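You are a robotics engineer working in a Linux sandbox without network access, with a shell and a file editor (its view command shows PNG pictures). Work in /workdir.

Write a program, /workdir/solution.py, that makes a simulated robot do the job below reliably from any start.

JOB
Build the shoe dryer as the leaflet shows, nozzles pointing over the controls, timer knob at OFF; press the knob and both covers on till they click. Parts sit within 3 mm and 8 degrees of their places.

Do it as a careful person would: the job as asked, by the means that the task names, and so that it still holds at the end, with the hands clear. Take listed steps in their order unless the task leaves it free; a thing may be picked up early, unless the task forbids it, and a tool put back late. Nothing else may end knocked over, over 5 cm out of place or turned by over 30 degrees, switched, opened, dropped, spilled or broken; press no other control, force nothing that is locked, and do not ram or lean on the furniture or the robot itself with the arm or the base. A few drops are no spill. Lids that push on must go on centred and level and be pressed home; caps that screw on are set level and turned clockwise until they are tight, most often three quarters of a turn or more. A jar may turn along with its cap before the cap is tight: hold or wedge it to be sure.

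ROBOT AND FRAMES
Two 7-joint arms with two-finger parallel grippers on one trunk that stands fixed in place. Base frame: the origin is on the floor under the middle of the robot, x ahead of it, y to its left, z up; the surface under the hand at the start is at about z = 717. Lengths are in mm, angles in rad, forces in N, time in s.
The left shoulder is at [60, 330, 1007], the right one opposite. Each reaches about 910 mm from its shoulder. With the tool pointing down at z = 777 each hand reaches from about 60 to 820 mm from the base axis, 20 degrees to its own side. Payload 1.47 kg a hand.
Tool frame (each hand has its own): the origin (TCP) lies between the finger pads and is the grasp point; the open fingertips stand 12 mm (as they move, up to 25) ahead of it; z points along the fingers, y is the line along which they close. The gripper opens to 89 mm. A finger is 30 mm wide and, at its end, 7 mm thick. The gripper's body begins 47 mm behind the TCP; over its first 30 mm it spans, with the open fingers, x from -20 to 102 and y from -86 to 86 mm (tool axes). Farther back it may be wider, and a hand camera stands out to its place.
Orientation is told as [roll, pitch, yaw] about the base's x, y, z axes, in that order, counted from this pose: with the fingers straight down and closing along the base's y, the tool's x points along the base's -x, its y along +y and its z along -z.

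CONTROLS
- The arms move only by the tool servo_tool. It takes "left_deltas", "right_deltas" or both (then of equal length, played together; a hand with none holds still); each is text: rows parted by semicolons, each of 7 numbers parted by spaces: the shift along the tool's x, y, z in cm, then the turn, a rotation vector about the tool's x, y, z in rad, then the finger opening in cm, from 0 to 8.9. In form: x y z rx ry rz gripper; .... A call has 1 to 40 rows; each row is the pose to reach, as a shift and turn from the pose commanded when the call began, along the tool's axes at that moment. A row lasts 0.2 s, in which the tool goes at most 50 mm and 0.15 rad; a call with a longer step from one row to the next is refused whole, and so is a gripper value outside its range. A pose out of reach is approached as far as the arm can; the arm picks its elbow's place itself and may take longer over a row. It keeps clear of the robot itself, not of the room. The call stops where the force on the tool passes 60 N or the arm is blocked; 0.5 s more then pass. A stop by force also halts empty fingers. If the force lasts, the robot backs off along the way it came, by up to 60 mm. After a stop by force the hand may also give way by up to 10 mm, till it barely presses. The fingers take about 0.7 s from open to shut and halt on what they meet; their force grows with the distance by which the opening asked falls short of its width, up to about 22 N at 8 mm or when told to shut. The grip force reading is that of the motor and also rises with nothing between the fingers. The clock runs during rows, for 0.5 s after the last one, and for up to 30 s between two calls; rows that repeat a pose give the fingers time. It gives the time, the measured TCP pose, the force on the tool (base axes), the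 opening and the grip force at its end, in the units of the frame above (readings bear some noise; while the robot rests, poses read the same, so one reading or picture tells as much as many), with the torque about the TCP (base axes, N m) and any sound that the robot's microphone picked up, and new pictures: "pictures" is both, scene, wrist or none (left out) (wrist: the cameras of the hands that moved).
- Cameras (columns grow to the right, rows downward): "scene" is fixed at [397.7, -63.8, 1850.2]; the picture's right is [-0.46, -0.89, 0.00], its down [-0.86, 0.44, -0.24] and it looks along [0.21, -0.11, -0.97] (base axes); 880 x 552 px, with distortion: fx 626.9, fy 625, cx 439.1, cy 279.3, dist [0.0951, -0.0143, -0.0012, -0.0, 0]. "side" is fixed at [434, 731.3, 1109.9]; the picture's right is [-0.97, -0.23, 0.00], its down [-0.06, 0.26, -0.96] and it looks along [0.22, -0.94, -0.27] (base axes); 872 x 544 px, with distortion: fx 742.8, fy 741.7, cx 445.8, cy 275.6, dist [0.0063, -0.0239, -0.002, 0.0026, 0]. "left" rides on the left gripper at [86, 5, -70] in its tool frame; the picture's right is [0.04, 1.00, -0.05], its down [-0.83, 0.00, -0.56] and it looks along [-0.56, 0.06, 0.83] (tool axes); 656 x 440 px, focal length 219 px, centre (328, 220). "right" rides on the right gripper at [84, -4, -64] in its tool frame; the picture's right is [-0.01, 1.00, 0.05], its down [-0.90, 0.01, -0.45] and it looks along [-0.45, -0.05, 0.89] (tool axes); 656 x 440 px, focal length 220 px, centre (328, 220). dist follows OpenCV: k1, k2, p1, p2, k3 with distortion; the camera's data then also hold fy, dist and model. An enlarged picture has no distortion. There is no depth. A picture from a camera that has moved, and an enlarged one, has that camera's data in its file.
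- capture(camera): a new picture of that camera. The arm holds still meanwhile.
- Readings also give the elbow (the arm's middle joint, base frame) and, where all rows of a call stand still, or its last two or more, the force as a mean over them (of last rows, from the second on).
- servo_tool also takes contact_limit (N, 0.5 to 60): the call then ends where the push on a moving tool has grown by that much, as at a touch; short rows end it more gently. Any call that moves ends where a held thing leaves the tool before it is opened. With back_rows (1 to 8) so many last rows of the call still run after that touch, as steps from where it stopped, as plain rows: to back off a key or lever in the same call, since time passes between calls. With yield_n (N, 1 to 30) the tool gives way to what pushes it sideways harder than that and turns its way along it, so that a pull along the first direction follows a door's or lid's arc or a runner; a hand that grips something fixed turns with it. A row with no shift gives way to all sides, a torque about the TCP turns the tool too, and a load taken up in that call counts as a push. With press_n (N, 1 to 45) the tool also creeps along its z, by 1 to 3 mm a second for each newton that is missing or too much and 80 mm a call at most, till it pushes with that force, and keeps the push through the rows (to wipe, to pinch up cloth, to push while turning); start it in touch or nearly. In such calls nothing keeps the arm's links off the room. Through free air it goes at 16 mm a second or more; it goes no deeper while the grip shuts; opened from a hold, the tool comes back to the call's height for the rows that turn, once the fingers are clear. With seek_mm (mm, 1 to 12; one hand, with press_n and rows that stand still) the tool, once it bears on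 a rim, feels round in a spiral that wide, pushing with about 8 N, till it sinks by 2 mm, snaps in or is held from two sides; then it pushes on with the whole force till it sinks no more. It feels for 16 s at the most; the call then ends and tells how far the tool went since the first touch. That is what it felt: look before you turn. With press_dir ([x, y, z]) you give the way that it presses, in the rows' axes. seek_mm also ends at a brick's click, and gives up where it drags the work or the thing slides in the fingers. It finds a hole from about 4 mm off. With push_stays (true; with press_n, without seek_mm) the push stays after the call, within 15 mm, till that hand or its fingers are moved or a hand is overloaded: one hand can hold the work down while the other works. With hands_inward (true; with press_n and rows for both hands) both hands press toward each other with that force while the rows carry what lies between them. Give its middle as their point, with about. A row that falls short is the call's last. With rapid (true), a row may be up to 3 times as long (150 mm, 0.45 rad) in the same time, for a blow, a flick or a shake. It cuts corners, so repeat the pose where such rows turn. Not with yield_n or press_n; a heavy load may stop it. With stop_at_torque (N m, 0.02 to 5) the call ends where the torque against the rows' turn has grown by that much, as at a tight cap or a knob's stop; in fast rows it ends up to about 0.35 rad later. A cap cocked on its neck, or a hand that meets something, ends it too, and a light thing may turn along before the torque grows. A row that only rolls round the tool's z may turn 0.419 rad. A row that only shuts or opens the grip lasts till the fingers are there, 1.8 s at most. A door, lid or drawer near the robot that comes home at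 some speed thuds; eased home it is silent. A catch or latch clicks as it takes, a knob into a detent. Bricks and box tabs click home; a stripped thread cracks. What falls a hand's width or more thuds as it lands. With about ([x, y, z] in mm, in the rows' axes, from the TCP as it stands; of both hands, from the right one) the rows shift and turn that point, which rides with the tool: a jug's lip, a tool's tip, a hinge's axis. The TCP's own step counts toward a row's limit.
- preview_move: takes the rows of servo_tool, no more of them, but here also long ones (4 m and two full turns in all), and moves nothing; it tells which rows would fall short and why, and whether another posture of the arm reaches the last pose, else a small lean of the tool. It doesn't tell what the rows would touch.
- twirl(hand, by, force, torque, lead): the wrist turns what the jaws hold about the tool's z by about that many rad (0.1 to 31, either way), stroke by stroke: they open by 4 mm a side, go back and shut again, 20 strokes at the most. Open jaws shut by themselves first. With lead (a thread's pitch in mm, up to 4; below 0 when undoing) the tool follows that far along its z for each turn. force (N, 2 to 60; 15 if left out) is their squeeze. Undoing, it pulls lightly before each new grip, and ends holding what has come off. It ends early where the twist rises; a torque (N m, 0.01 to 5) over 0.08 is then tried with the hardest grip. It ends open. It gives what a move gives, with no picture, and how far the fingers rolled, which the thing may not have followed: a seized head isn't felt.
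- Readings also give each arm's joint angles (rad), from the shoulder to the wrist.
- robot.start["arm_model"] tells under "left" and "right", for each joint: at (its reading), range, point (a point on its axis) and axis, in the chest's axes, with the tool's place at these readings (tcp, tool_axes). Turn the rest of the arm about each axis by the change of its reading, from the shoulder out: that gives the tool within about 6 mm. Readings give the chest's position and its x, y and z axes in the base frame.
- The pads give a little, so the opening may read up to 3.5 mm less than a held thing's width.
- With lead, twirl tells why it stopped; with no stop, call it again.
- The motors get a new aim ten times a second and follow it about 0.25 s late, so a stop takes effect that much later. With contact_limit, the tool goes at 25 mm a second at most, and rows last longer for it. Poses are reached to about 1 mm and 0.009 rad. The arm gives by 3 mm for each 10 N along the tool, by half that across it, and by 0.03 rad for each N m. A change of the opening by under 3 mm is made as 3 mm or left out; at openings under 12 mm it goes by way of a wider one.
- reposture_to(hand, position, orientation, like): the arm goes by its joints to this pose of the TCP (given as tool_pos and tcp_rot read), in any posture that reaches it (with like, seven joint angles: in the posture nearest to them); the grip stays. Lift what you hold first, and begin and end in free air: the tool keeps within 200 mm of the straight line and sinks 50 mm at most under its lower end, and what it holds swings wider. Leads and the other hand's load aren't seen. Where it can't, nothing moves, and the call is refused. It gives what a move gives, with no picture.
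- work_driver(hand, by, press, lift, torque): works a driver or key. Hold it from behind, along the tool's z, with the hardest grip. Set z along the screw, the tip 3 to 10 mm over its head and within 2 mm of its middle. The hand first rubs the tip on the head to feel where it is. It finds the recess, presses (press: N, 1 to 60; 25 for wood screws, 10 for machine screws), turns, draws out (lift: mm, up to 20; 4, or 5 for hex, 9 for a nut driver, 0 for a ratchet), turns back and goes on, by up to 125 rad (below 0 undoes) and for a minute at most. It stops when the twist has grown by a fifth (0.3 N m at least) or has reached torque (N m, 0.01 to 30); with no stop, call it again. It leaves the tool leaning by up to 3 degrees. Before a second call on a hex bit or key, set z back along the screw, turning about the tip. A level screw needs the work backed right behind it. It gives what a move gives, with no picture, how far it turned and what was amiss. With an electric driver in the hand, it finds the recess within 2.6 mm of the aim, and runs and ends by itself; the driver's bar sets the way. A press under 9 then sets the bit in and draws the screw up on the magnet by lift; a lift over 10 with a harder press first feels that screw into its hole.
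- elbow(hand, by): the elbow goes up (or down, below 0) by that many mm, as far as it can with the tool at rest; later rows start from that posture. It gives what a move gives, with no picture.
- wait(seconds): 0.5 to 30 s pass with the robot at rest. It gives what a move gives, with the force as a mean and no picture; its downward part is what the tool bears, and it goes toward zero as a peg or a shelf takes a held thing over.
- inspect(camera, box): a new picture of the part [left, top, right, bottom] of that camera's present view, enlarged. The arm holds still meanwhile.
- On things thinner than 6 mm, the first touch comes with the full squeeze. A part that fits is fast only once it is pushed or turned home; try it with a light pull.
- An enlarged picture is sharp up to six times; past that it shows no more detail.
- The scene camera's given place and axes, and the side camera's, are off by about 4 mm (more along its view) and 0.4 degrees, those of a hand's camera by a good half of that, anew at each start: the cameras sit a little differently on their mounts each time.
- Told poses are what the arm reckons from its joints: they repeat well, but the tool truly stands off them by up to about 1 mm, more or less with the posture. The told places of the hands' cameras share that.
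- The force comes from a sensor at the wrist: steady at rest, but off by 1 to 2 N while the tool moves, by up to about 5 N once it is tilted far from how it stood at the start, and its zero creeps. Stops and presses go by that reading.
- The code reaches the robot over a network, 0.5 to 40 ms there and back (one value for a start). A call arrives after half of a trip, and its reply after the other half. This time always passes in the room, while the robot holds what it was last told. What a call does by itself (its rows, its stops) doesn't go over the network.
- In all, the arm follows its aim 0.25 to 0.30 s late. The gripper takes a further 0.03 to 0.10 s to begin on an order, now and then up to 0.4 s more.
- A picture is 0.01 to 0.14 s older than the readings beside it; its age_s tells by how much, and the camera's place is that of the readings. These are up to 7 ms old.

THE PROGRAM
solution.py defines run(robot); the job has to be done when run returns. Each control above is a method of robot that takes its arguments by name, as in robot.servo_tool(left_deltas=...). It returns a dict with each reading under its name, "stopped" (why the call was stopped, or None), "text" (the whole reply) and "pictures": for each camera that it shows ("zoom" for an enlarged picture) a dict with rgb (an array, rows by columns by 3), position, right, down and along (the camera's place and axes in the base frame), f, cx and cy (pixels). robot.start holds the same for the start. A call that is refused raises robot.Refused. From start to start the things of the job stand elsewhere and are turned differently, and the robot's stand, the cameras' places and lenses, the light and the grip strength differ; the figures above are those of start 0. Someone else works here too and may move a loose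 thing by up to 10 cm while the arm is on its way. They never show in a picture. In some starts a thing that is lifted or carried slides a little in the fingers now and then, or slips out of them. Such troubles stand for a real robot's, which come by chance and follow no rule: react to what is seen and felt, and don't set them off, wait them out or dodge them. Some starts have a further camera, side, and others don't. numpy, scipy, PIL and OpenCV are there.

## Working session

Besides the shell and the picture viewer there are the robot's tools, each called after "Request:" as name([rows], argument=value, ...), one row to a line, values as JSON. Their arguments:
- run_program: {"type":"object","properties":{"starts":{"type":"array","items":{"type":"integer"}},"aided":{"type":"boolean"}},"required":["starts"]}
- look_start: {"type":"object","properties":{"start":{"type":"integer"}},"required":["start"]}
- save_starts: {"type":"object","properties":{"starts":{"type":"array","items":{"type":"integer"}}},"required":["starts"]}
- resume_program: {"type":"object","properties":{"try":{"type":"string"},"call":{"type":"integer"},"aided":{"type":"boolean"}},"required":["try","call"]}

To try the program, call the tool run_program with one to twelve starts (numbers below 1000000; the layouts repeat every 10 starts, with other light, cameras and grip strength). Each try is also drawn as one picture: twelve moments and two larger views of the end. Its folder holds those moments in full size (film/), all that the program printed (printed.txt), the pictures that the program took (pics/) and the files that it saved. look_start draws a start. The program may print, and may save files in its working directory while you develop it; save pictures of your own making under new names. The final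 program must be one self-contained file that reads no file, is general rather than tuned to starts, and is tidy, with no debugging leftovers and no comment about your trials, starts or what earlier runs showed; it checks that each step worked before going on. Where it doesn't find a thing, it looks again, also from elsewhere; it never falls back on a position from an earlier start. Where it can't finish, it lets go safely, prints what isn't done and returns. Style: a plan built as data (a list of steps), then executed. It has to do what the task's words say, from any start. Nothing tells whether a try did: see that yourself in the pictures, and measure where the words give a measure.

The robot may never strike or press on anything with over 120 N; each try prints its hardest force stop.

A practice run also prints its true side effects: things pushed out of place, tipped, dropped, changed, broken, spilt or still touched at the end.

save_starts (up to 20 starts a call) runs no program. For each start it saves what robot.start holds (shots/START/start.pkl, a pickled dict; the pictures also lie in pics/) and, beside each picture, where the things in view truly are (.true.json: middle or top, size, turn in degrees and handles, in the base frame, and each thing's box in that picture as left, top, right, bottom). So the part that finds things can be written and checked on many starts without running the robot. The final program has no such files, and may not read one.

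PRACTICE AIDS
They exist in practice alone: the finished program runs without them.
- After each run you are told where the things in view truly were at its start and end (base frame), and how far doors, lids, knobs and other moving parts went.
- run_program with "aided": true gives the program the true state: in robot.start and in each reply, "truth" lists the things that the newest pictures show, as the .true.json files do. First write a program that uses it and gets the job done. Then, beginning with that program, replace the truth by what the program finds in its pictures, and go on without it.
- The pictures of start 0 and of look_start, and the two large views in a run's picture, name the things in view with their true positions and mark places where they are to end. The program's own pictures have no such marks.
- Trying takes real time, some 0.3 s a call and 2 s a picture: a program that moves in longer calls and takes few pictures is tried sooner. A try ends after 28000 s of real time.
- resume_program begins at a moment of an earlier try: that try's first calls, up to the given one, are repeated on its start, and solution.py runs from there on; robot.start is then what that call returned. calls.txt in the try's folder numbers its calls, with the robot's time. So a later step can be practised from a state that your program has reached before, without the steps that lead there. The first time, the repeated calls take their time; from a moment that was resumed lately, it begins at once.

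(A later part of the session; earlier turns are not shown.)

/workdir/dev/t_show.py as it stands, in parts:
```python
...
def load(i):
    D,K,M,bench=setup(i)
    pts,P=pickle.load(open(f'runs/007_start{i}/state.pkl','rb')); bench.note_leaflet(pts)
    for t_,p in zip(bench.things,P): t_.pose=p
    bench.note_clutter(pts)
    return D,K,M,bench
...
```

Request:
run_program(starts=[250,251,252,253,254,255,256,257])

```text
start 250: the program ran to its end; ended at 1069 s after 915 calls; force stops 0; side effects: none; picture: runs/034_start250/film.png
truly, at the start (base frame, mm): fan wheel middle [532.0, -148.0, 738.0], turned 60.0 degrees; air filter middle [497.0, -197.0, 729.0], turned 158.0 degrees; cedar block middle [642.0, -604.0, 736.0], turned -1.0 degrees; drip cup middle [871.0, 125.0, 731.0], turned -64.0 degrees; long air tube middle [763.0, -6.0, 793.0], turned 73.0 degrees; toe nozzle middle [807.0, 86.0, 763.0], turned 167.0 degrees; drip cup middle [595.0, 102.0, 731.0], turned 103.0 degrees; long air tube middle [700.0, 7.0, 793.0], turned 81.0 degrees; toe nozzle middle [735.0, 102.0, 739.0], turned -11.0 degrees; drip cup middle [496.0, -424.0, 731.0], turned -91.0 degrees; short air tube middle [573.0, -421.0, 764.0], turned -13.0 degrees; toe nozzle middle [662.0, -536.0, 763.0], turned -13.0 degrees; drip cup middle [442.0, -558.0, 731.0], turned 112.0 degrees; short air tube middle [719.0, -463.0, 764.0], turned -101.0 degrees; toe nozzle middle [578.0, -516.0, 763.0], turned -13.0 degrees; intake cover middle [589.0, -287.0, 734.0], turned -35.0 degrees
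truly, at the end (base frame, mm): fan wheel middle [709.0, -218.0, 754.0], turned -108.0 degrees; air filter middle [709.0, -218.0, 776.0], turned -135.0 degrees; cedar block middle [689.0, -303.0, 773.0], turned -103.0 degrees; drip cup middle [804.0, -130.0, 778.0], turned 77.0 degrees; long air tube middle [803.0, -131.0, 842.0], turned 77.0 degrees; toe nozzle middle [768.0, -196.0, 932.0], turned -103.0 degrees; drip cup middle [771.0, -270.0, 778.0], turned 76.0 degrees; long air tube middle [787.0, -200.0, 842.0], turned 77.0 degrees; toe nozzle middle [785.0, -127.0, 932.0], turned -103.0 degrees; drip cup middle [755.0, -339.0, 778.0], turned -103.0 degrees; short air tube middle [771.0, -270.0, 813.0], turned -103.0 degrees; toe nozzle middle [753.0, -265.0, 874.0], turned -103.0 degrees; drip cup middle [788.0, -200.0, 778.0], turned -103.0 degrees; short air tube middle [755.0, -339.0, 813.0], turned -103.0 degrees; toe nozzle middle [736.0, -335.0, 874.0], turned -103.0 degrees; intake cover middle [709.0, -219.0, 780.0], turned -98.0 degrees
Trying anew: no drip cup could be found and taken.
Trying anew: the fingers missed the drip cup.
The shoe dryer is built.

start 251: the program ran to its end; ended at 1062 s after 896 calls; force stops 0; side effects: none; picture: runs/034_start251/film.png
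truly, at the start (base frame, mm): fan wheel middle [535.0, 204.0, 750.0], turned 112.0 degrees; air filter middle [581.0, 22.0, 744.0], turned -86.0 degrees; cedar block middle [652.0, 138.0, 748.0], turned -78.0 degrees; drip cup middle [564.0, 93.0, 743.0], turned 126.0 degrees; long air tube middle [705.0, 297.0, 804.0], turned 88.0 degrees; toe nozzle middle [646.0, 453.0, 743.0], turned 1.0 degrees; drip cup middle [517.0, 415.0, 743.0], turned 21.0 degrees; long air tube middle [660.0, 271.0, 804.0], turned 107.0 degrees; toe nozzle middle [634.0, 394.0, 774.0], turned -175.0 degrees; drip cup middle [614.0, -232.0, 743.0], turned -69.0 degrees; short air tube middle [762.0, -255.0, 775.0], turned 145.0 degrees; toe nozzle middle [866.0, -220.0, 741.0], turned 72.0 degrees; drip cup middle [661.0, -350.0, 735.0], turned 27.0 degrees; short air tube middle [557.0, -42.0, 775.0], turned -94.0 degrees; toe nozzle middle [716.0, -196.0, 747.0], turned -155.0 degrees; intake cover middle [791.0, 345.0, 746.0], turned 10.0 degrees
truly, at the end (base frame, mm): fan wheel middle [719.0, 85.0, 765.0], turned 117.0 degrees; air filter middle [719.0, 85.0, 787.0], turned 38.0 degrees; cedar block middle [726.0, 0.0, 784.0], turned -85.0 degrees; drip cup middle [793.0, 56.0, 789.0], turned 94.0 degrees; long air tube middle [781.0, 196.0, 852.0], turned 95.0 degrees; toe nozzle middle [768.0, 124.0, 940.0], turned -85.0 degrees; drip cup middle [787.0, 126.0, 789.0], turned -85.0 degrees; long air tube middle [787.0, 126.0, 852.0], turned 95.0 degrees; toe nozzle middle [774.0, 54.0, 883.0], turned -86.0 degrees; drip cup middle [781.0, 196.0, 789.0], turned -85.0 degrees; short air tube middle [799.0, -14.0, 824.0], turned 95.0 degrees; toe nozzle middle [762.0, 195.0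, 940.0], turned -85.0 degrees; drip cup middle [799.0, -14.0, 789.0], turned 95.0 degrees; short air tube middle [793.0, 56.0, 824.0], turned -85.0 degrees; toe nozzle middle [780.0, -16.0, 883.0], turned -85.0 degrees; intake cover middle [719.0, 85.0, 791.0], turned 41.0 degrees
Trying anew: the fingers missed the fan wheel.
The shoe dryer is built.

start 252: the program ran to its end; ended at 1400 s after 1180 calls; force stops 0; side effects: none; picture: runs/034_start252/film.png
truly, at the start (base frame, mm): fan wheel middle [641.0, 69.0, 733.0], turned 104.0 degrees; air filter middle [680.0, -157.0, 728.0], turned -125.0 degrees; cedar block middle [571.0, -135.0, 728.0], turned -123.0 degrees; drip cup middle [660.0, -435.0, 727.0], turned 169.0 degrees; long air tube middle [724.0, 155.0, 785.0], turned 117.0 degrees; toe nozzle middle [757.0, 342.0, 725.0], turned 162.0 degrees; drip cup middle [559.0, 217.0, 727.0], turned -87.0 degrees; long air tube middle [665.0, 157.0, 785.0], turned 100.0 degrees; toe nozzle middle [614.0, 342.0, 725.0], turned -111.0 degrees; drip cup middle [591.0, -231.0, 724.0], turned -3.0 degrees; short air tube middle [902.0, -268.0, 758.0], turned -72.0 degrees; toe nozzle middle [916.0, -422.0, 725.0], turned 35.0 degrees; drip cup middle [638.0, -57.0, 727.0], turned -97.0 degrees; short air tube middle [787.0, -287.0, 758.0], turned 103.0 degrees; toe nozzle middle [717.0, -237.0, 729.0], turned 135.0 degrees; intake cover middle [548.0, 122.0, 729.0], turned -126.0 degrees
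truly, at the end (base frame, mm): fan wheel middle [758.0, -39.0, 748.0], turned -20.0 degrees; air filter middle [758.0, -39.0, 769.0], turned 163.0 degrees; cedar block middle [772.0, -121.0, 766.0], turned 100.0 degrees; drip cup middle [832.0, -60.0, 771.0], turned -80.0 degrees; long air tube middle [809.0, 75.0, 832.0], turned 99.0 degrees; toe nozzle middle [825.0, -131.0, 863.0], turned -80.0 degrees; drip cup middle [808.0, 74.0, 771.0], turned 99.0 degrees; long air tube middle [820.0, 7.0, 832.0], turned -80.0 degrees; toe nozzle middle [814.0, -64.0, 863.0], turned -80.0 degrees; drip cup middle [820.0, 7.0, 771.0], turned 100.0 degrees; short air tube middle [844.0, -128.0, 805.0], turned -80.0 degrees; toe nozzle middle [791.0, 71.0, 918.0], turned -80.0 degrees; drip cup middle [843.0, -128.0, 771.0], turned -80.0 degrees; short air tube middle [832.0, -60.0, 805.0], turned 100.0 degrees; toe nozzle middle [802.0, 4.0, 918.0], turned -80.0 degrees; intake cover middle [758.0, -39.0, 773.0], turned -90.0 degrees
The shoe dryer is built.

start 253: the program ran to its end; ended at 1084 s after 911 calls; force stops 0; side effects: none; picture: runs/034_start253/film.png
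truly, at the start (base frame, mm): fan wheel middle [607.0, 10.0, 736.0], turned 101.0 degrees; air filter middle [544.0, -76.0, 730.0], turned 11.0 degrees; cedar block middle [780.0, -351.0, 734.0], turned -94.0 degrees; drip cup middle [583.0, 190.0, 729.0], turned -68.0 degrees; long air tube middle [769.0, 72.0, 791.0], turned 81.0 degrees; toe nozzle middle [863.0, 200.0, 731.0], turned 127.0 degrees; drip cup middle [527.0, 58.0, 726.0], turned -62.0 degrees; long air tube middle [682.0, 85.0, 791.0], turned 84.0 degrees; toe nozzle middle [684.0, 229.0, 731.0], turned -98.0 degrees; drip cup middle [546.0, -542.0, 726.0], turned -2.0 degrees; short air tube middle [703.0, -522.0, 762.0], turned 86.0 degrees; toe nozzle middle [729.0, -438.0, 731.0], turned 0.0 degrees; drip cup middle [489.0, -401.0, 729.0], turned -119.0 degrees; short air tube middle [607.0, -233.0, 762.0], turned 19.0 degrees; toe nozzle middle [611.0, -481.0, 731.0], turned 88.0 degrees; intake cover middle [620.0, -80.0, 732.0], turned 180.0 degrees
truly, at the end (base frame, mm): fan wheel middle [708.0, -140.0, 751.0], turned 115.0 degrees; air filter middle [708.0, -140.0, 774.0], turned -117.0 degrees; drip cup middle [774.0, -186.0, 776.0], turned -99.0 degrees; long air tube middle [797.0, -45.0, 840.0], turned 81.0 degrees; toe nozzle middle [778.0, -42.0, 930.0], turned -99.0 degrees; drip cup middle [763.0, -257.0, 776.0], turned 81.0 degrees; long air tube middle [785.0, -116.0, 840.0], turned 80.0 degrees; toe nozzle middle [744.0, -254.0, 872.0], turned -99.0 degrees; drip cup middle [785.0, -116.0, 776.0], turned 80.0 degrees; short air tube middle [774.0, -187.0, 811.0], turned 81.0 degrees; toe nozzle middle [766.0, -113.0, 930.0], turned -99.0 degrees; drip cup middle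 [797.0, -45.0, 776.0], turned 81.0 degrees; short air tube middle [763.0, -257.0, 811.0], turned 81.0 degrees; toe nozzle middle [755.0, -184.0, 872.0], turned -99.0 degrees; intake cover middle [708.0, -140.0, 778.0], turned 142.0 degrees; cedar cover middle [694.0, -226.0, 778.0], turned -99.0 degrees
Trying anew: the drip cup is not where it was seen.
Trying anew: the part slipped out of the fingers.
The shoe dryer is built.

start 254: the program ran to its end; ended at 1324 s after 1073 calls; force stops 0; side effects: none; picture: runs/034_start254/film.png
truly, at the start (base frame, mm): fan wheel middle [562.0, 174.0, 734.0], turned 4.0 degrees; air filter middle [552.0, -112.0, 725.0], turned 82.0 degrees; cedar block middle [835.0, -234.0, 732.0], turned 176.0 degrees; drip cup middle [584.0, 272.0, 727.0], turned -130.0 degrees; long air tube middle [748.0, 229.0, 790.0], turned 97.0 degrees; toe nozzle middle [748.0, 315.0, 734.0], turned -83.0 degrees; drip cup middle [538.0, 360.0, 727.0], turned -117.0 degrees; long air tube middle [660.0, 218.0, 790.0], turned -85.0 degrees; toe nozzle middle [644.0, 351.0, 738.0], turned -28.0 degrees; drip cup middle [636.0, -211.0, 727.0], turned 131.0 degrees; short air tube middle [753.0, -467.0, 724.0], turned -5.0 degrees; toe nozzle middle [876.0, -283.0, 729.0], turned 143.0 degrees; drip cup middle [649.0, -294.0, 727.0], turned 29.0 degrees; short air tube middle [712.0, -470.0, 727.0], turned -90.0 degrees; toe nozzle middle [741.0, -298.0, 736.0], turned 12.0 degrees; intake cover middle [656.0, -80.0, 730.0], turned -165.0 degrees
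truly, at the end (base frame, mm): fan wheel middle [749.0, 7.0, 750.0], turned -87.0 degrees; air filter middle [749.0, 6.0, 773.0], turned -14.0 degrees; cedar block middle [760.0, -81.0, 770.0], turned -83.0 degrees; drip cup middle [808.0, 124.0, 775.0], turned -83.0 degrees; long air tube middle [808.0, 124.0, 840.0], turned 97.0 degrees; toe nozzle middle [807.0, -23.0, 872.0], turned -83.0 degrees; drip cup middle [818.0, 52.0, 775.0], turned -82.0 degrees; long air tube middle [817.0, 52.0, 840.0], turned -83.0 degrees; toe nozzle middle [789.0, 121.0, 931.0], turned -83.0 degrees; drip cup middle [836.0, -92.0, 775.0], turned 97.0 degrees; short air tube middle [827.0, -20.0, 810.0], turned 97.0 degrees; toe nozzle middle [798.0, 50.0, 931.0], turned -83.0 degrees; drip cup middle [827.0, -20.0, 775.0], turned 97.0 degrees; short air tube middle [836.0, -92.0, 810.0], turned -83.0 degrees; toe nozzle middle [817.0, -95.0, 872.0], turned -83.0 degrees; intake cover middle [749.0, 7.0, 777.0], turned 174.0 degrees
Trying anew: no nozzle could be found and taken.
The shoe dryer is built.

start 255: the program ran to its end; ended at 1193 s after 1055 calls; force stops 0; side effects: none; picture: runs/034_start255/film.png
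truly, at the start (base frame, mm): fan wheel middle [442.0, 501.0, 733.0], turned 98.0 degrees; air filter middle [509.0, 234.0, 731.0], turned 38.0 degrees; cedar block middle [752.0, -252.0, 726.0], turned 31.0 degrees; drip cup middle [634.0, 134.0, 730.0], turned 58.0 degrees; long air tube middle [699.0, 380.0, 790.0], turned -76.0 degrees; toe nozzle middle [725.0, 441.0, 740.0], turned -70.0 degrees; drip cup middle [545.0, 83.0, 730.0], turned -148.0 degrees; long air tube middle [615.0, 365.0, 790.0], turned 100.0 degrees; toe nozzle middle [547.0, 500.0, 732.0], turned -24.0 degrees; drip cup middle [548.0, 12.0, 730.0], turned -155.0 degrees; short air tube middle [604.0, -249.0, 762.0], turned 4.0 degrees; toe nozzle middle [902.0, -121.0, 728.0], turned 110.0 degrees; drip cup middle [675.0, -274.0, 722.0], turned 94.0 degrees; short air tube middle [711.0, -169.0, 762.0], turned -61.0 degrees; toe nozzle middle [780.0, -34.0, 733.0], turned 30.0 degrees; intake cover middle [489.0, 401.0, 733.0], turned -159.0 degrees
truly, at the end (base frame, mm): fan wheel middle [709.0, 166.0, 752.0], turned -52.0 degrees; air filter middle [710.0, 166.0, 774.0], turned 154.0 degrees; cedar block middle [725.0, 82.0, 771.0], turned 100.0 degrees; drip cup middle [798.0, 74.0, 776.0], turned -80.0 degrees; long air tube middle [773.0, 213.0, 838.0], turned -80.0 degrees; toe nozzle middle [754.0, 210.0, 926.0], turned -80.0 degrees; drip cup middle [774.0, 212.0, 776.0], turned -80.0 degrees; long air tube middle [761.0, 281.0, 838.0], turned 100.0 degrees; toe nozzle middle [766.0, 140.0, 870.0], turned -80.0 degrees; drip cup middle [785.0, 144.0, 776.0], turned -80.0 degrees; short air tube middle [785.0, 144.0, 810.0], turned 100.0 degrees; toe nozzle middle [779.0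, 72.0, 870.0], turned -81.0 degrees; drip cup middle [761.0, 281.0, 776.0], turned -80.0 degrees; short air tube middle [798.0, 75.0, 810.0], turned -80.0 degrees; toe nozzle middle [743.0, 278.0, 926.0], turned -80.0 degrees; intake cover middle [710.0, 166.0, 778.0], turned 138.0 degrees
Trying anew: the fingers missed the drip cup.
The shoe dryer is built.

start 256: the program ran to its end; ended at 1310 s after 1062 calls; force stops 0; side effects: none; picture: runs/034_start256/film.png
truly, at the start (base frame, mm): fan wheel middle [517.0, 123.0, 735.0], turned 151.0 degrees; air filter middle [539.0, -145.0, 730.0], turned 77.0 degrees; cedar block middle [562.0, 41.0, 737.0], turned -122.0 degrees; drip cup middle [632.0, 41.0, 732.0], turned 94.0 degrees; long air tube middle [732.0, 179.0, 791.0], turned 83.0 degrees; toe nozzle middle [726.0, 325.0, 741.0], turned 22.0 degrees; drip cup middle [795.0, 327.0, 732.0], turned 51.0 degrees; long air tube middle [662.0, 200.0, 791.0], turned 94.0 degrees; toe nozzle middle [656.0, 298.0, 762.0], turned -176.0 degrees; drip cup middle [578.0, -311.0, 732.0], turned -9.0 degrees; short air tube middle [753.0, -368.0, 764.0], turned 17.0 degrees; toe nozzle middle [815.0, -226.0, 734.0], turned -173.0 degrees; drip cup middle [681.0, -432.0, 724.0], turned -94.0 degrees; short air tube middle [597.0, -434.0, 755.0], turned 103.0 degrees; toe nozzle middle [723.0, -231.0, 740.0], turned 119.0 degrees; intake cover middle [510.0, 241.0, 731.0], turned 99.0 degrees
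truly, at the end (base frame, mm): fan wheel middle [732.0, -5.0, 754.0], turned -81.0 degrees; air filter middle [732.0, -5.0, 775.0], turned -134.0 degrees; cedar block middle [737.0, -88.0, 772.0], turned -86.0 degrees; drip cup middle [800.0, 33.0, 777.0], turned 93.0 degrees; long air tube middle [795.0, 102.0, 838.0], turned 94.0 degrees; toe nozzle middle [790.0, -104.0, 869.0], turned -86.0 degrees; drip cup middle [795.0, 102.0, 777.0], turned 94.0 degrees; long air tube middle [799.0, 34.0, 838.0], turned 94.0 degrees; toe nozzle middle [785.0, -36.0, 869.0], turned -86.0 degrees; drip cup middle [804.0, -34.0, 777.0], turned -86.0 degrees; short air tube middle [803.0, -35.0, 811.0], turned 94.0 degrees; toe nozzle middle [777.0, 101.0, 925.0], turned -87.0 degrees; drip cup middle [807.0, -103.0, 777.0], turned -87.0 degrees; short air tube middle [808.0, -103.0, 811.0], turned -86.0 degrees; toe nozzle middle [781.0, 33.0, 925.0], turned -86.0 degrees; intake cover middle [732.0, -5.0, 779.0], turned -4.0 degrees
Trying anew: the part slipped out of the fingers.
Trying anew: the part slipped out of the fingers.
Trying anew: no nozzle could be found and taken.
The shoe dryer is built.

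start 257: the program ran to its end; ended at 1155 s after 1029 calls; force stops 0; side effects: none; picture: runs/034_start257/film.png
truly, at the start (base frame, mm): fan wheel middle [556.0, -180.0, 749.0], turned 9.0 degrees; air filter middle [650.0, -198.0, 743.0], turned 136.0 degrees; cedar block middle [586.0, -551.0, 747.0], turned -57.0 degrees; drip cup middle [616.0, -55.0, 739.0], turned -25.0 degrees; long air tube middle [808.0, -197.0, 805.0], turned 58.0 degrees; toe nozzle middle [885.0, -53.0, 744.0], turned 14.0 degrees; drip cup middle [538.0, -293.0, 742.0], turned -49.0 degrees; long air tube middle [733.0, -149.0, 805.0], turned 58.0 degrees; toe nozzle middle [789.0, -60.0, 774.0], turned 148.0 degrees; drip cup middle [297.0, -625.0, 742.0], turned 141.0 degrees; short air tube middle [522.0, -509.0, 775.0], turned -74.0 degrees; toe nozzle middle [497.0, -718.0, 744.0], turned 47.0 degrees; drip cup middle [428.0, -393.0, 742.0], turned 59.0 degrees; short air tube middle [584.0, -380.0, 775.0], turned 56.0 degrees; toe nozzle middle [437.0, -615.0, 774.0], turned -32.0 degrees; intake cover middle [691.0, -10.0, 744.0], turned 21.0 degrees
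truly, at the end (base frame, mm): fan wheel middle [666.0, -371.0, 765.0], turned -123.0 degrees; air filter middle [666.0, -371.0, 787.0], turned -64.0 degrees; drip cup middle [748.0, -380.0, 789.0], turned -122.0 degrees; long air tube middle [788.0, -318.0, 855.0], turned 58.0 degrees; toe nozzle middle [771.0, -307.0, 948.0], turned -122.0 degrees; drip cup middle [709.0, -442.0, 789.0], turned 58.0 degrees; long air tube middle [748.0, -380.0, 855.0], turned 58.0 degrees; toe nozzle middle [653.0, -493.0, 888.0], turned -122.0 degrees; drip cup middle [670.0, -504.0, 789.0], turned -122.0 degrees; short air tube middle [670.0, -504.0, 826.0], turned 58.0 degrees; toe nozzle middle [731.0, -369.0, 948.0], turned -122.0 degrees; drip cup middle [788.0, -318.0, 789.0], turned -123.0 degrees; short air tube middle [709.0, -442.0, 826.0], turned 58.0 degrees; toe nozzle middle [692.0, -431.0, 888.0], turned -123.0 degrees; intake cover middle [665.0, -371.0, 792.0], turned 14.0 degrees; cedar cover middle [617.0, -446.0, 792.0], turned 58.0 degrees
Trying anew: the part slipped out of the fingers.
The shoe dryer is built.
```

Request:
run_program(starts=[258,259,262,264])

```text
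start 258: the program ran to its end; ended at 1198 s after 1006 calls; force stops 0; side effects: none; picture: runs/035_start258/film.png
truly, at the start (base frame, mm): fan wheel middle [580.0, 292.0, 732.0], turned -106.0 degrees; air filter middle [645.0, -35.0, 727.0], turned 175.0 degrees; cedar block middle [604.0, -292.0, 731.0], turned -124.0 degrees; drip cup middle [666.0, 374.0, 724.0], turned 147.0 degrees; long air tube middle [756.0, 188.0, 785.0], turned 93.0 degrees; toe nozzle middle [717.0, 278.0, 736.0], turned 52.0 degrees; drip cup middle [530.0, 150.0, 723.0], turned 98.0 degrees; long air tube middle [673.0, 183.0, 785.0], turned 93.0 degrees; toe nozzle middle [667.0, 281.0, 756.0], turned -177.0 degrees; drip cup middle [566.0, -193.0, 726.0], turned -7.0 degrees; short air tube middle [871.0, -388.0, 757.0], turned 43.0 degrees; toe nozzle middle [759.0, -268.0, 734.0], turned 12.0 degrees; drip cup middle [585.0, -382.0, 726.0], turned 26.0 degrees; short air tube middle [861.0, -271.0, 757.0], turned -159.0 degrees; toe nozzle middle [701.0, -399.0, 724.0], turned 31.0 degrees; intake cover middle [538.0, -25.0, 725.0], turned -164.0 degrees
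truly, at the end (base frame, mm): fan wheel middle [743.0, -22.0, 747.0], turned 126.0 degrees; air filter middle [743.0, -22.0, 769.0], turned -125.0 degrees; cedar block middle [748.0, -105.0, 766.0], turned -86.0 degrees; drip cup middle [811.0, 17.0, 770.0], turned 93.0 degrees; long air tube middle [807.0, 85.0, 832.0], turned 93.0 degrees; toe nozzle middle [788.0, 83.0, 919.0], turned -86.0 degrees; drip cup middle [807.0, 85.0, 770.0], turned -87.0 degrees; long air tube middle [811.0, 16.0, 832.0], turned 93.0 degrees; toe nozzle middle [796.0, -53.0, 863.0], turned -87.0 degrees; drip cup middle [815.0, -52.0, 771.0], turned -87.0 degrees; short air tube middle [815.0, -52.0, 804.0], turned 93.0 degrees; toe nozzle middle [792.0, 15.0, 919.0], turned -87.0 degrees; drip cup middle [819.0, -120.0, 771.0], turned 93.0 degrees; short air tube middle [819.0, -121.0, 804.0], turned -87.0 degrees; toe nozzle middle [800.0, -121.0, 863.0], turned -87.0 degrees; intake cover middle [743.0, -22.0, 773.0], turned -5.0 degrees
Trying anew: no nozzle could be found and taken.
The shoe dryer is built.

start 259: the program ran to its end; ended at 1270 s after 1057 calls; force stops 0; side effects: none; picture: runs/035_start259/film.png
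truly, at the start (base frame, mm): fan wheel middle [594.0, 257.0, 732.0], turned -135.0 degrees; air filter middle [516.0, 156.0, 724.0], turned 139.0 degrees; cedar block middle [851.0, -63.0, 730.0], turned -159.0 degrees; drip cup middle [502.0, 330.0, 726.0], turned -106.0 degrees; long air tube middle [702.0, 373.0, 786.0], turned 101.0 degrees; toe nozzle middle [697.0, 444.0, 732.0], turned -166.0 degrees; drip cup middle [482.0, 503.0, 726.0], turned -138.0 degrees; long air tube middle [619.0, 356.0, 786.0], turned 101.0 degrees; toe nozzle middle [600.0, 454.0, 756.0], turned -169.0 degrees; drip cup middle [537.0, 4.0, 722.0], turned -132.0 degrees; short air tube middle [652.0, -41.0, 757.0], turned -17.0 degrees; toe nozzle middle [834.0, -185.0, 728.0], turned 101.0 degrees; drip cup middle [619.0, -297.0, 717.0], turned 27.0 degrees; short air tube middle [686.0, -226.0, 757.0], turned -166.0 degrees; toe nozzle middle [713.0, -111.0, 732.0], turned -70.0 degrees; intake cover middle [631.0, 76.0, 728.0], turned 32.0 degrees
truly, at the end (base frame, mm): fan wheel middle [719.0, 160.0, 747.0], turned 161.0 degrees; air filter middle [719.0, 159.0, 769.0], turned 5.0 degrees; cedar block middle [736.0, 77.0, 766.0], turned 101.0 degrees; drip cup middle [781.0, 208.0, 771.0], turned 102.0 degrees; long air tube middle [781.0, 208.0, 834.0], turned 101.0 degrees; toe nozzle middle [776.0, 135.0, 865.0], turned -79.0 degrees; drip cup middle [795.0, 140.0, 771.0], turned 101.0 degrees; long air tube middle [767.0, 276.0, 834.0], turned 101.0 degrees; toe nozzle middle [748.0, 272.0, 921.0], turned -79.0 degrees; drip cup middle [809.0, 71.0, 771.0], turned 101.0 degrees; short air tube middle [795.0, 139.0, 805.0], turned 101.0 degrees; toe nozzle middle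 [763.0, 204.0, 921.0], turned -79.0 degrees; drip cup middle [767.0, 276.0, 771.0], turned 101.0 degrees; short air tube middle [809.0, 72.0, 805.0], turned -79.0 degrees; toe nozzle middle [791.0, 68.0, 865.0], turned -78.0 degrees; intake cover middle [719.0, 160.0, 773.0], turned -77.0 degrees
Trying anew: the part slipped out of the fingers.
Trying anew: the part slipped out of the fingers.
Trying anew: no nozzle could be found and taken.
The shoe dryer is built.

start 262: the program ran to its end; ended at 1512 s after 1363 calls; force stops 0; side effects: none; picture: runs/035_start262/film.png
truly, at the start (base frame, mm): fan wheel middle [641.0, 69.0, 733.0], turned 104.0 degrees; air filter middle [680.0, -157.0, 728.0], turned -125.0 degrees; cedar block middle [571.0, -135.0, 728.0], turned -124.0 degrees; drip cup middle [660.0, -435.0, 727.0], turned 169.0 degrees; long air tube middle [724.0, 155.0, 785.0], turned 117.0 degrees; toe nozzle middle [756.0, 347.0, 725.0], turned 167.0 degrees; drip cup middle [559.0, 217.0, 727.0], turned -87.0 degrees; long air tube middle [665.0, 157.0, 785.0], turned 100.0 degrees; toe nozzle middle [605.0, 344.0, 725.0], turned -109.0 degrees; drip cup middle [591.0, -231.0, 724.0], turned -3.0 degrees; short air tube middle [902.0, -268.0, 758.0], turned -72.0 degrees; toe nozzle middle [912.0, -418.0, 725.0], turned 41.0 degrees; drip cup middle [638.0, -57.0, 727.0], turned -97.0 degrees; short air tube middle [787.0, -287.0, 758.0], turned 103.0 degrees; toe nozzle middle [717.0, -240.0, 729.0], turned 139.0 degrees; intake cover middle [548.0, 122.0, 729.0], turned -126.0 degrees
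truly, at the end (base frame, mm): fan wheel middle [758.0, -39.0, 748.0], turned -20.0 degrees; air filter middle [758.0, -38.0, 769.0], turned 127.0 degrees; cedar block middle [772.0, -121.0, 766.0], turned 100.0 degrees; drip cup middle [832.0, -60.0, 771.0], turned -80.0 degrees; long air tube middle [809.0, 74.0, 832.0], turned 100.0 degrees; toe nozzle middle [825.0, -131.0, 863.0], turned -80.0 degrees; drip cup middle [809.0, 74.0, 771.0], turned 100.0 degrees; long air tube middle [820.0, 7.0, 832.0], turned 100.0 degrees; toe nozzle middle [814.0, -63.0, 863.0], turned -80.0 degrees; drip cup middle [820.0, 7.0, 771.0], turned 100.0 degrees; short air tube middle [843.0, -128.0, 805.0], turned -80.0 degrees; toe nozzle middle [791.0, 71.0, 918.0], turned -80.0 degrees; drip cup middle [843.0, -128.0, 771.0], turned -80.0 degrees; short air tube middle [832.0, -60.0, 805.0], turned 100.0 degrees; toe nozzle middle [802.0, 4.0, 918.0], turned -80.0 degrees; intake cover middle [758.0, -39.0, 773.0], turned -90.0 degrees
Trying anew: the fingers missed the air filter.
Trying anew: the part slipped out of the fingers.
Trying anew: no nozzle could be found and taken.
Trying anew: no nozzle could be found and taken.
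The shoe dryer is built.

start 264: the program ran to its end; ended at 1413 s after 1128 calls; force stops 0; side effects: none; picture: runs/035_start264/film.png
truly, at the start (base frame, mm): fan wheel middle [562.0, 174.0, 734.0], turned 4.0 degrees; air filter middle [552.0, -112.0, 725.0], turned 82.0 degrees; cedar block middle [835.0, -234.0, 732.0], turned 176.0 degrees; drip cup middle [584.0, 272.0, 727.0], turned -130.0 degrees; long air tube middle [748.0, 229.0, 790.0], turned 97.0 degrees; toe nozzle middle [748.0, 315.0, 734.0], turned -83.0 degrees; drip cup middle [538.0, 360.0, 727.0], turned -117.0 degrees; long air tube middle [660.0, 218.0, 790.0], turned -85.0 degrees; toe nozzle middle [645.0, 351.0, 738.0], turned -26.0 degrees; drip cup middle [636.0, -211.0, 727.0], turned 131.0 degrees; short air tube middle [746.0, -463.0, 724.0], turned -16.0 degrees; toe nozzle middle [873.0, -287.0, 729.0], turned 143.0 degrees; drip cup middle [649.0, -294.0, 727.0], turned 29.0 degrees; short air tube middle [707.0, -478.0, 727.0], turned -96.0 degrees; toe nozzle middle [752.0, -290.0, 732.0], turned 26.0 degrees; intake cover middle [656.0, -80.0, 730.0], turned -165.0 degrees
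truly, at the end (base frame, mm): fan wheel middle [749.0, 6.0, 750.0], turned -48.0 degrees; air filter middle [749.0, 6.0, 773.0], turned -29.0 degrees; cedar block middle [761.0, -81.0, 770.0], turned -83.0 degrees; drip cup middle [818.0, 52.0, 774.0], turned -82.0 degrees; long air tube middle [808.0, 124.0, 840.0], turned 98.0 degrees; toe nozzle middle [808.0, -23.0, 872.0], turned -82.0 degrees; drip cup middle [808.0, 124.0, 774.0], turned -83.0 degrees; long air tube middle [818.0, 52.0, 840.0], turned -83.0 degrees; toe nozzle middle [789.0, 121.0, 931.0], turned -83.0 degrees; drip cup middle [836.0, -92.0, 775.0], turned 97.0 degrees; short air tube middle [827.0, -20.0, 810.0], turned 97.0 degrees; toe nozzle middle [798.0, 49.0, 931.0], turned -83.0 degrees; drip cup middle [827.0, -20.0, 775.0], turned 98.0 degrees; short air tube middle [836.0, -92.0, 810.0], turned 97.0 degrees; toe nozzle middle [817.0, -94.0, 872.0], turned -83.0 degrees; intake cover middle [749.0, 6.0, 777.0], turned 159.0 degrees
Trying anew: the part slipped out of the fingers.
Trying anew: no nozzle could be found and taken.
The shoe dryer is built.
```

```bash
cd /workdir && ls runs/034_start250 runs/034_start250/film | head -50; ls runs/034_start250/pics | tail -8; md5sum solution.py
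```

```text
runs/034_start250:
calls.txt
film
film.png
pics
printed.txt
solution.py

runs/034_start250/film:
00_0s.png
01_43s.png
02_89s.png
03_156s.png
04_236s.png
05_344s.png
06_499s.png
07_572s.png
08_674s.png
09_798s.png
10_947s.png
11_1069s.png
952_zoom.json
952_zoom.png
953_zoom.json
953_zoom.png
954_zoom.json
954_zoom.png
955_zoom.json
955_zoom.png
9c7aab9aa95338fded9136dd3682018c  solution.py
```

```bash
cd /workdir && cat runs/034_start250/pics/955_zoom.json | head -c 700; echo; python3 - <<'EOF'
import cv2
print(cv2.imread('/workdir/runs/034_start250/film.png').shape, cv2.imread('/workdir/runs/034_start250/film/11_1069s.png').shape)
EOF
ls runs/034_start250/pics | grep png | tail -14 | tr '\n' ' '
```

```text
{"position": [340.0, -385.1, 1828.1], "right": [0.6314, -0.7754, 0.0], "down": [-0.739, -0.6017, -0.3031], "along": [0.235, 0.1914, -0.953], "f": 2021.6, "cx": -136.7, "cy": -2.6, "age_s": 0.042}
(1000, 1280, 3) (400, 640, 3)
922_zoom.png 927_zoom.png 935_zoom.png 936_right.png 937_zoom.png 942_zoom.png 943_right.png 944_zoom.png 950_zoom.png 951_scene.png 952_zoom.png 953_zoom.png 954_zoom.png 955_zoom.png 
```

View /workdir/runs/035_start262/film.png

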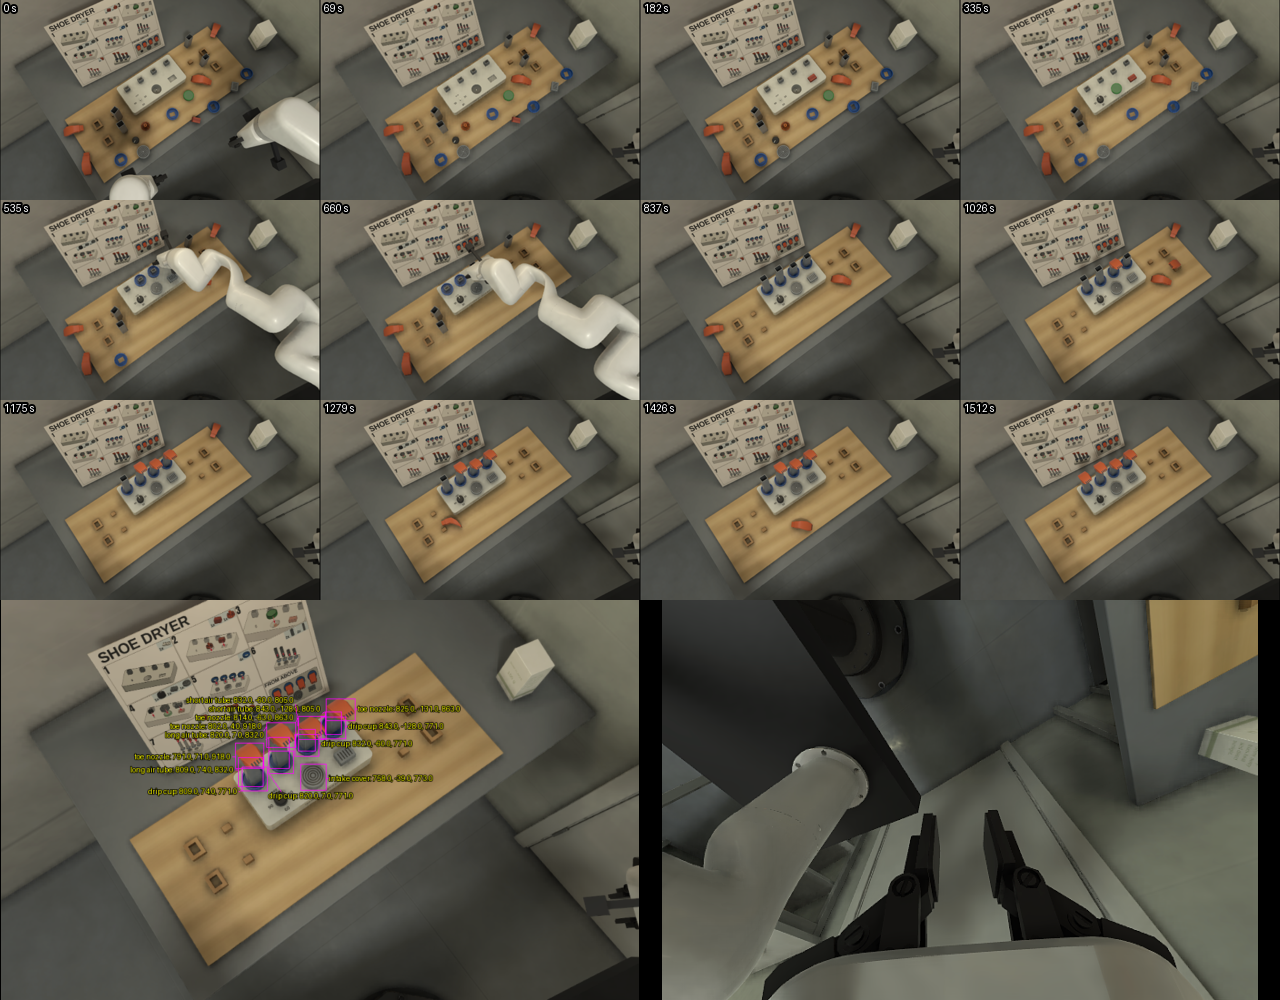

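```bash
cd /workdir && cat > dev/endcheck.py <<'EOF'
import cv2,json,glob,numpy as np
# true end places: intake cover, outer long-tube cup, outer short-tube cup
E={'034_start250':((709,-219,780),(804,-130),(755,-339)),'034_start251':((719,85,791),(781,196),(799,-14)),
'034_start252':((758,-39,773),(808,74),(843,-128)),'034_start253':((708,-140,778),(797,-45),(763,-257)),
'034_start254':((749,7,777),(808,124),(836,-92)),'034_start255':((710,166,778),(761,281),(798,74)),
'034_start256':((732,-5,779),(795,102),(807,-103)),'034_start257':((665,-371,792),(788,-318),(670,-504)),
'035_start258':((743,-22,773),(807,85),(819,-120)),'035_start259':((719,160,773),(767,276),(809,71)),
'035_start262':((758,-39,773),(809,74),(843,-128)),'035_start264':((749,6,777),(808,124),(836,-92))}
tiles=[]
for r,(c,a,b) in E.items():
    c=np.array(c,float); d=np.subtract(b,a); s=np.linalg.norm(d)/214.05; x=np.r_[d/np.linalg.norm(d),0]; y=np.cross([0,0,1],x)
    g=0.45; U,V=np.meshgrid(np.arange(-145,125,g),np.arange(48,-42,-g))
    P=c+[0,0,8.5]+U[...,None]*x+V[...,None]*y
    out=np.zeros(U.shape+(3,),np.uint8); have=np.zeros(U.shape,bool)
    js=sorted(glob.glob(f'runs/{r}/pics/*_zoom.json'),key=lambda f:-int(f.split('/')[-1].split('_')[0]))
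    for j in js[:8]:
        m=json.load(open(j))
        if m['position'][2]<1500: break
        im=cv2.imread(j[:-4]+'png'); Q=P-m['position']; z=Q@m['along']
        u=(m['f']*(Q@m['right'])/z+m['cx']).astype(np.float32); v=(m['f']*(Q@m['down'])/z+m['cy']).astype(np.float32)
        ok=(u>1)&(v>1)&(u<im.shape[1]-2)&(v<im.shape[0]-2)&~have
        out[ok]=cv2.remap(im,u,v,cv2.INTER_CUBIC)[ok]; have|=ok
    grey=cv2.GaussianBlur(out.mean(2).astype(np.float32),(0,0),1)
    near=np.hypot(U+86.7*s,V)<30; lo,hi=np.percentile(grey[near],[8,85])
    dark=(grey<lo+0.35*(hi-lo))&near
    n,lab,st,_=cv2.connectedComponentsWithStats(cv2.morphologyEx(dark.astype(np.uint8),cv2.MORPH_OPEN,np.ones((7,7))))
    pts=np.argwhere(lab==1+st[1:,4].argmax())[:,::-1]; disc=cv2.erode(cv2.fillConvexPoly(np.zeros(U.shape,np.uint8),cv2.convexHull(pts),1),np.ones((5,5)))>0
    top=grey[disc].max(); n,lab,st,_=cv2.connectedComponentsWithStats((disc&(grey>(lo+top)/2)).astype(np.uint8))
    mark=lab==1+st[1:,4].argmax(); rows=np.flatnonzero(mark.any(1))[3:-3]; wide=cv2.dilate(mark.astype(np.uint8),np.ones((1,5)))>0
    w=(np.maximum(grey-lo-0.25*(top-lo),0)*wide)[rows]; mid=(w*U[rows]).sum(1)/w.sum(1)
    ang=np.degrees(np.arctan(np.polyfit(V[rows,0],mid,1)[0]))
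    print(r,'pointer %.1f deg off OFF, mark toward the spigots: %s'%(ang,V[mark].mean()>V[disc].mean()))
    cv2.putText(out,'%s  %.1f'%(r[-3:],ang),(215,190),0,0.6,(0,0,255),2); tiles.append(out)
cv2.imwrite('v/end12.png',np.vstack([np.hstack(tiles[i:i+2]) for i in range(0,12,2)]))
EOF
python3 dev/endcheck.py; cat runs/03[45]_*/printed.txt | sort | uniq -c; grep -lc slipped runs/03[45]_*/printed.txt | wc -l; for d in runs/03[45]_*; do cmp $d/solution.py solution.py; done
```

```text
034_start250 pointer 0.2 deg off OFF, mark toward the spigots: True
034_start251 pointer -0.2 deg off OFF, mark toward the spigots: True
034_start252 pointer -0.9 deg off OFF, mark toward the spigots: True
034_start253 pointer 1.0 deg off OFF, mark toward the spigots: True
034_start254 pointer -1.6 deg off OFF, mark toward the spigots: True
034_start255 pointer -0.4 deg off OFF, mark toward the spigots: True
034_start256 pointer 0.0 deg off OFF, mark toward the spigots: True
034_start257 pointer -0.5 deg off OFF, mark toward the spigots: True
035_start258 pointer 0.2 deg off OFF, mark toward the spigots: True
035_start259 pointer 1.2 deg off OFF, mark toward the spigots: True
035_start262 pointer 0.0 deg off OFF, mark toward the spigots: True
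035_start264 pointer -1.0 deg off OFF, mark toward the spigots: True
     12 The shoe dryer is built.
      1 Trying anew: no drip cup could be found and taken.
      7 Trying anew: no nozzle could be found and taken.
      1 Trying anew: the drip cup is not where it was seen.
      1 Trying anew: the fingers missed the air filter.
      2 Trying anew: the fingers missed the drip cup.
      1 Trying anew: the fingers missed the fan wheel.
      8 Trying anew: the part slipped out of the fingers.
6
```

View /workdir/v/end12.png

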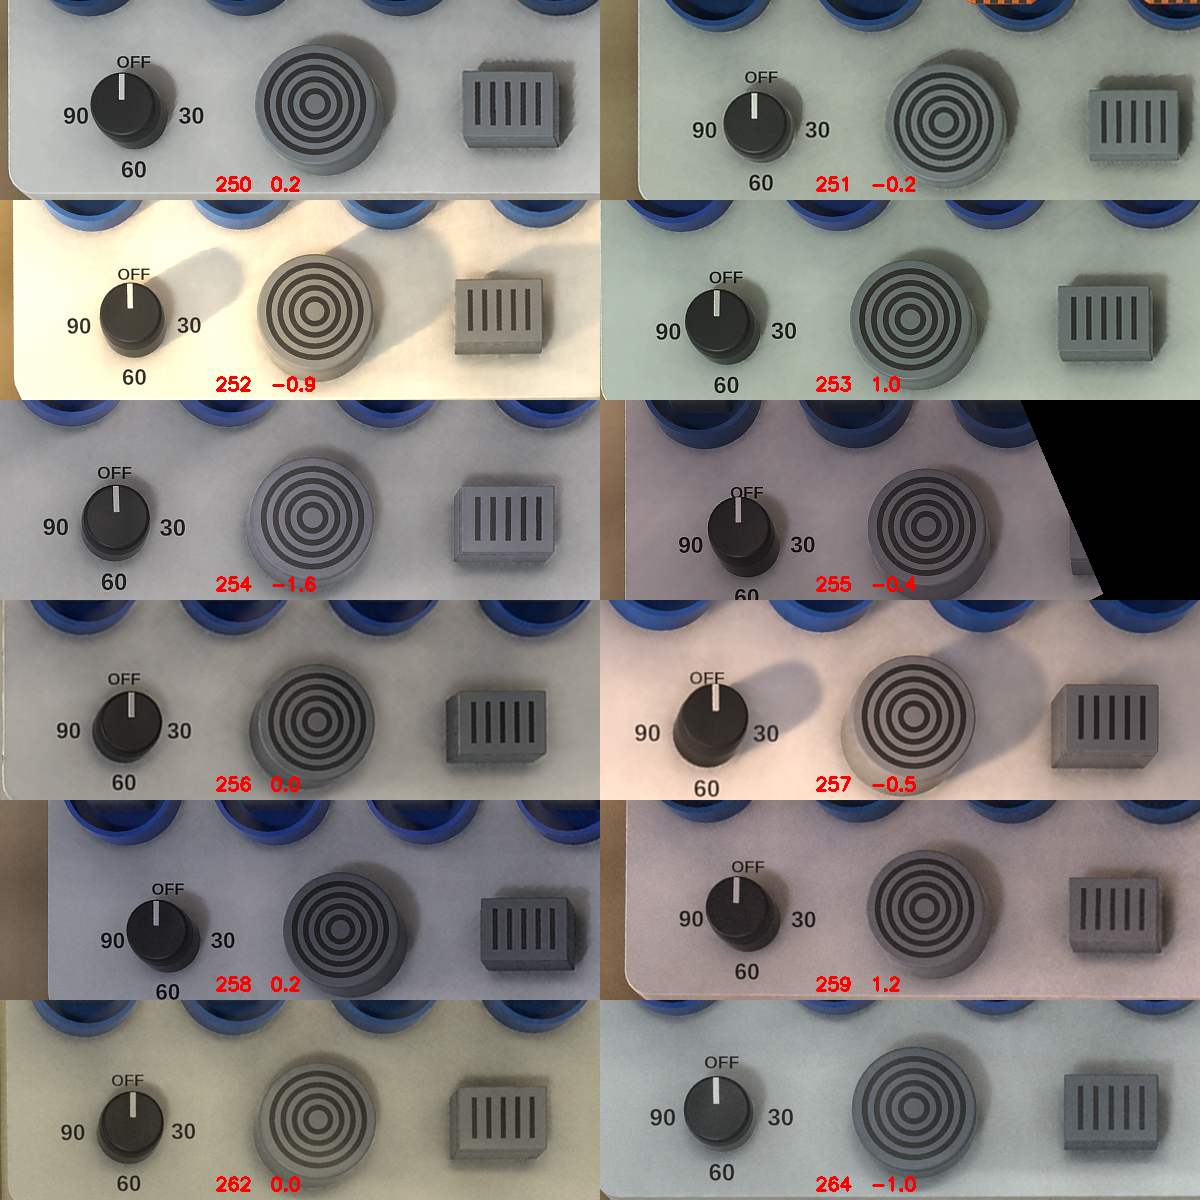

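```bash
cd /workdir && md5sum solution.py bak/final_16.py runs/035_start264/solution.py && grep -c "#DEV" solution.py; grep -c slipped runs/03[45]_*/printed.txt
```

```text
9c7aab9aa95338fded9136dd3682018c  solution.py
9c7aab9aa95338fded9136dd3682018c  bak/final_16.py
9c7aab9aa95338fded9136dd3682018c  runs/035_start264/solution.py
0
runs/034_start250/printed.txt:0
runs/034_start251/printed.txt:0
runs/034_start252/printed.txt:0
runs/034_start253/printed.txt:1
runs/034_start254/printed.txt:0
runs/034_start255/printed.txt:0
runs/034_start256/printed.txt:2
runs/034_start257/printed.txt:1
runs/035_start258/printed.txt:0
runs/035_start259/printed.txt:2
runs/035_start262/printed.txt:1
runs/035_start264/printed.txt:1
```

```bash
cd /workdir && python3 - <<'EOF'
import cv2,json,glob,numpy as np
js=sorted(glob.glob('runs/034_start255/pics/*_scene.json'),key=lambda f:int(f.split('/')[-1].split('_')[0]))
m=json.load(open(js[-1])); im=cv2.imread(js[-1][:-4]+'png'); print(js[-1])
Q=np.array([745,165,790.])-m['position']; z=Q@m['along']; u=int(m['f']*(Q@m['right'])/z+m['cx']); v=int(m['f']*(Q@m['down'])/z+m['cy'])
cv2.imwrite('v/end255.png',cv2.resize(im[max(v-110,0):v+110,max(u-130,0):u+130],None,fx=3,fy=3,interpolation=cv2.INTER_CUBIC))
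EOF
```

```text
runs/034_start255/pics/1090_scene.json
```

View /workdir/v/end255.png

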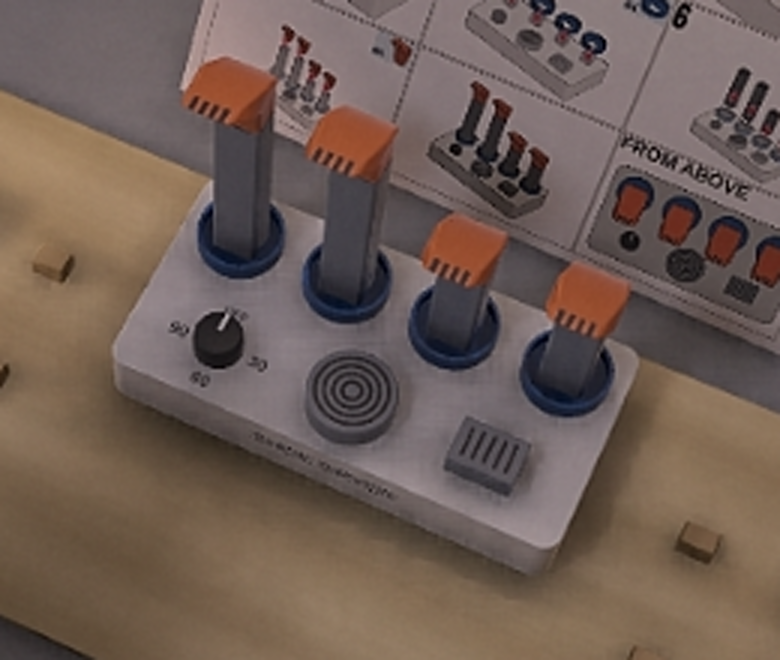

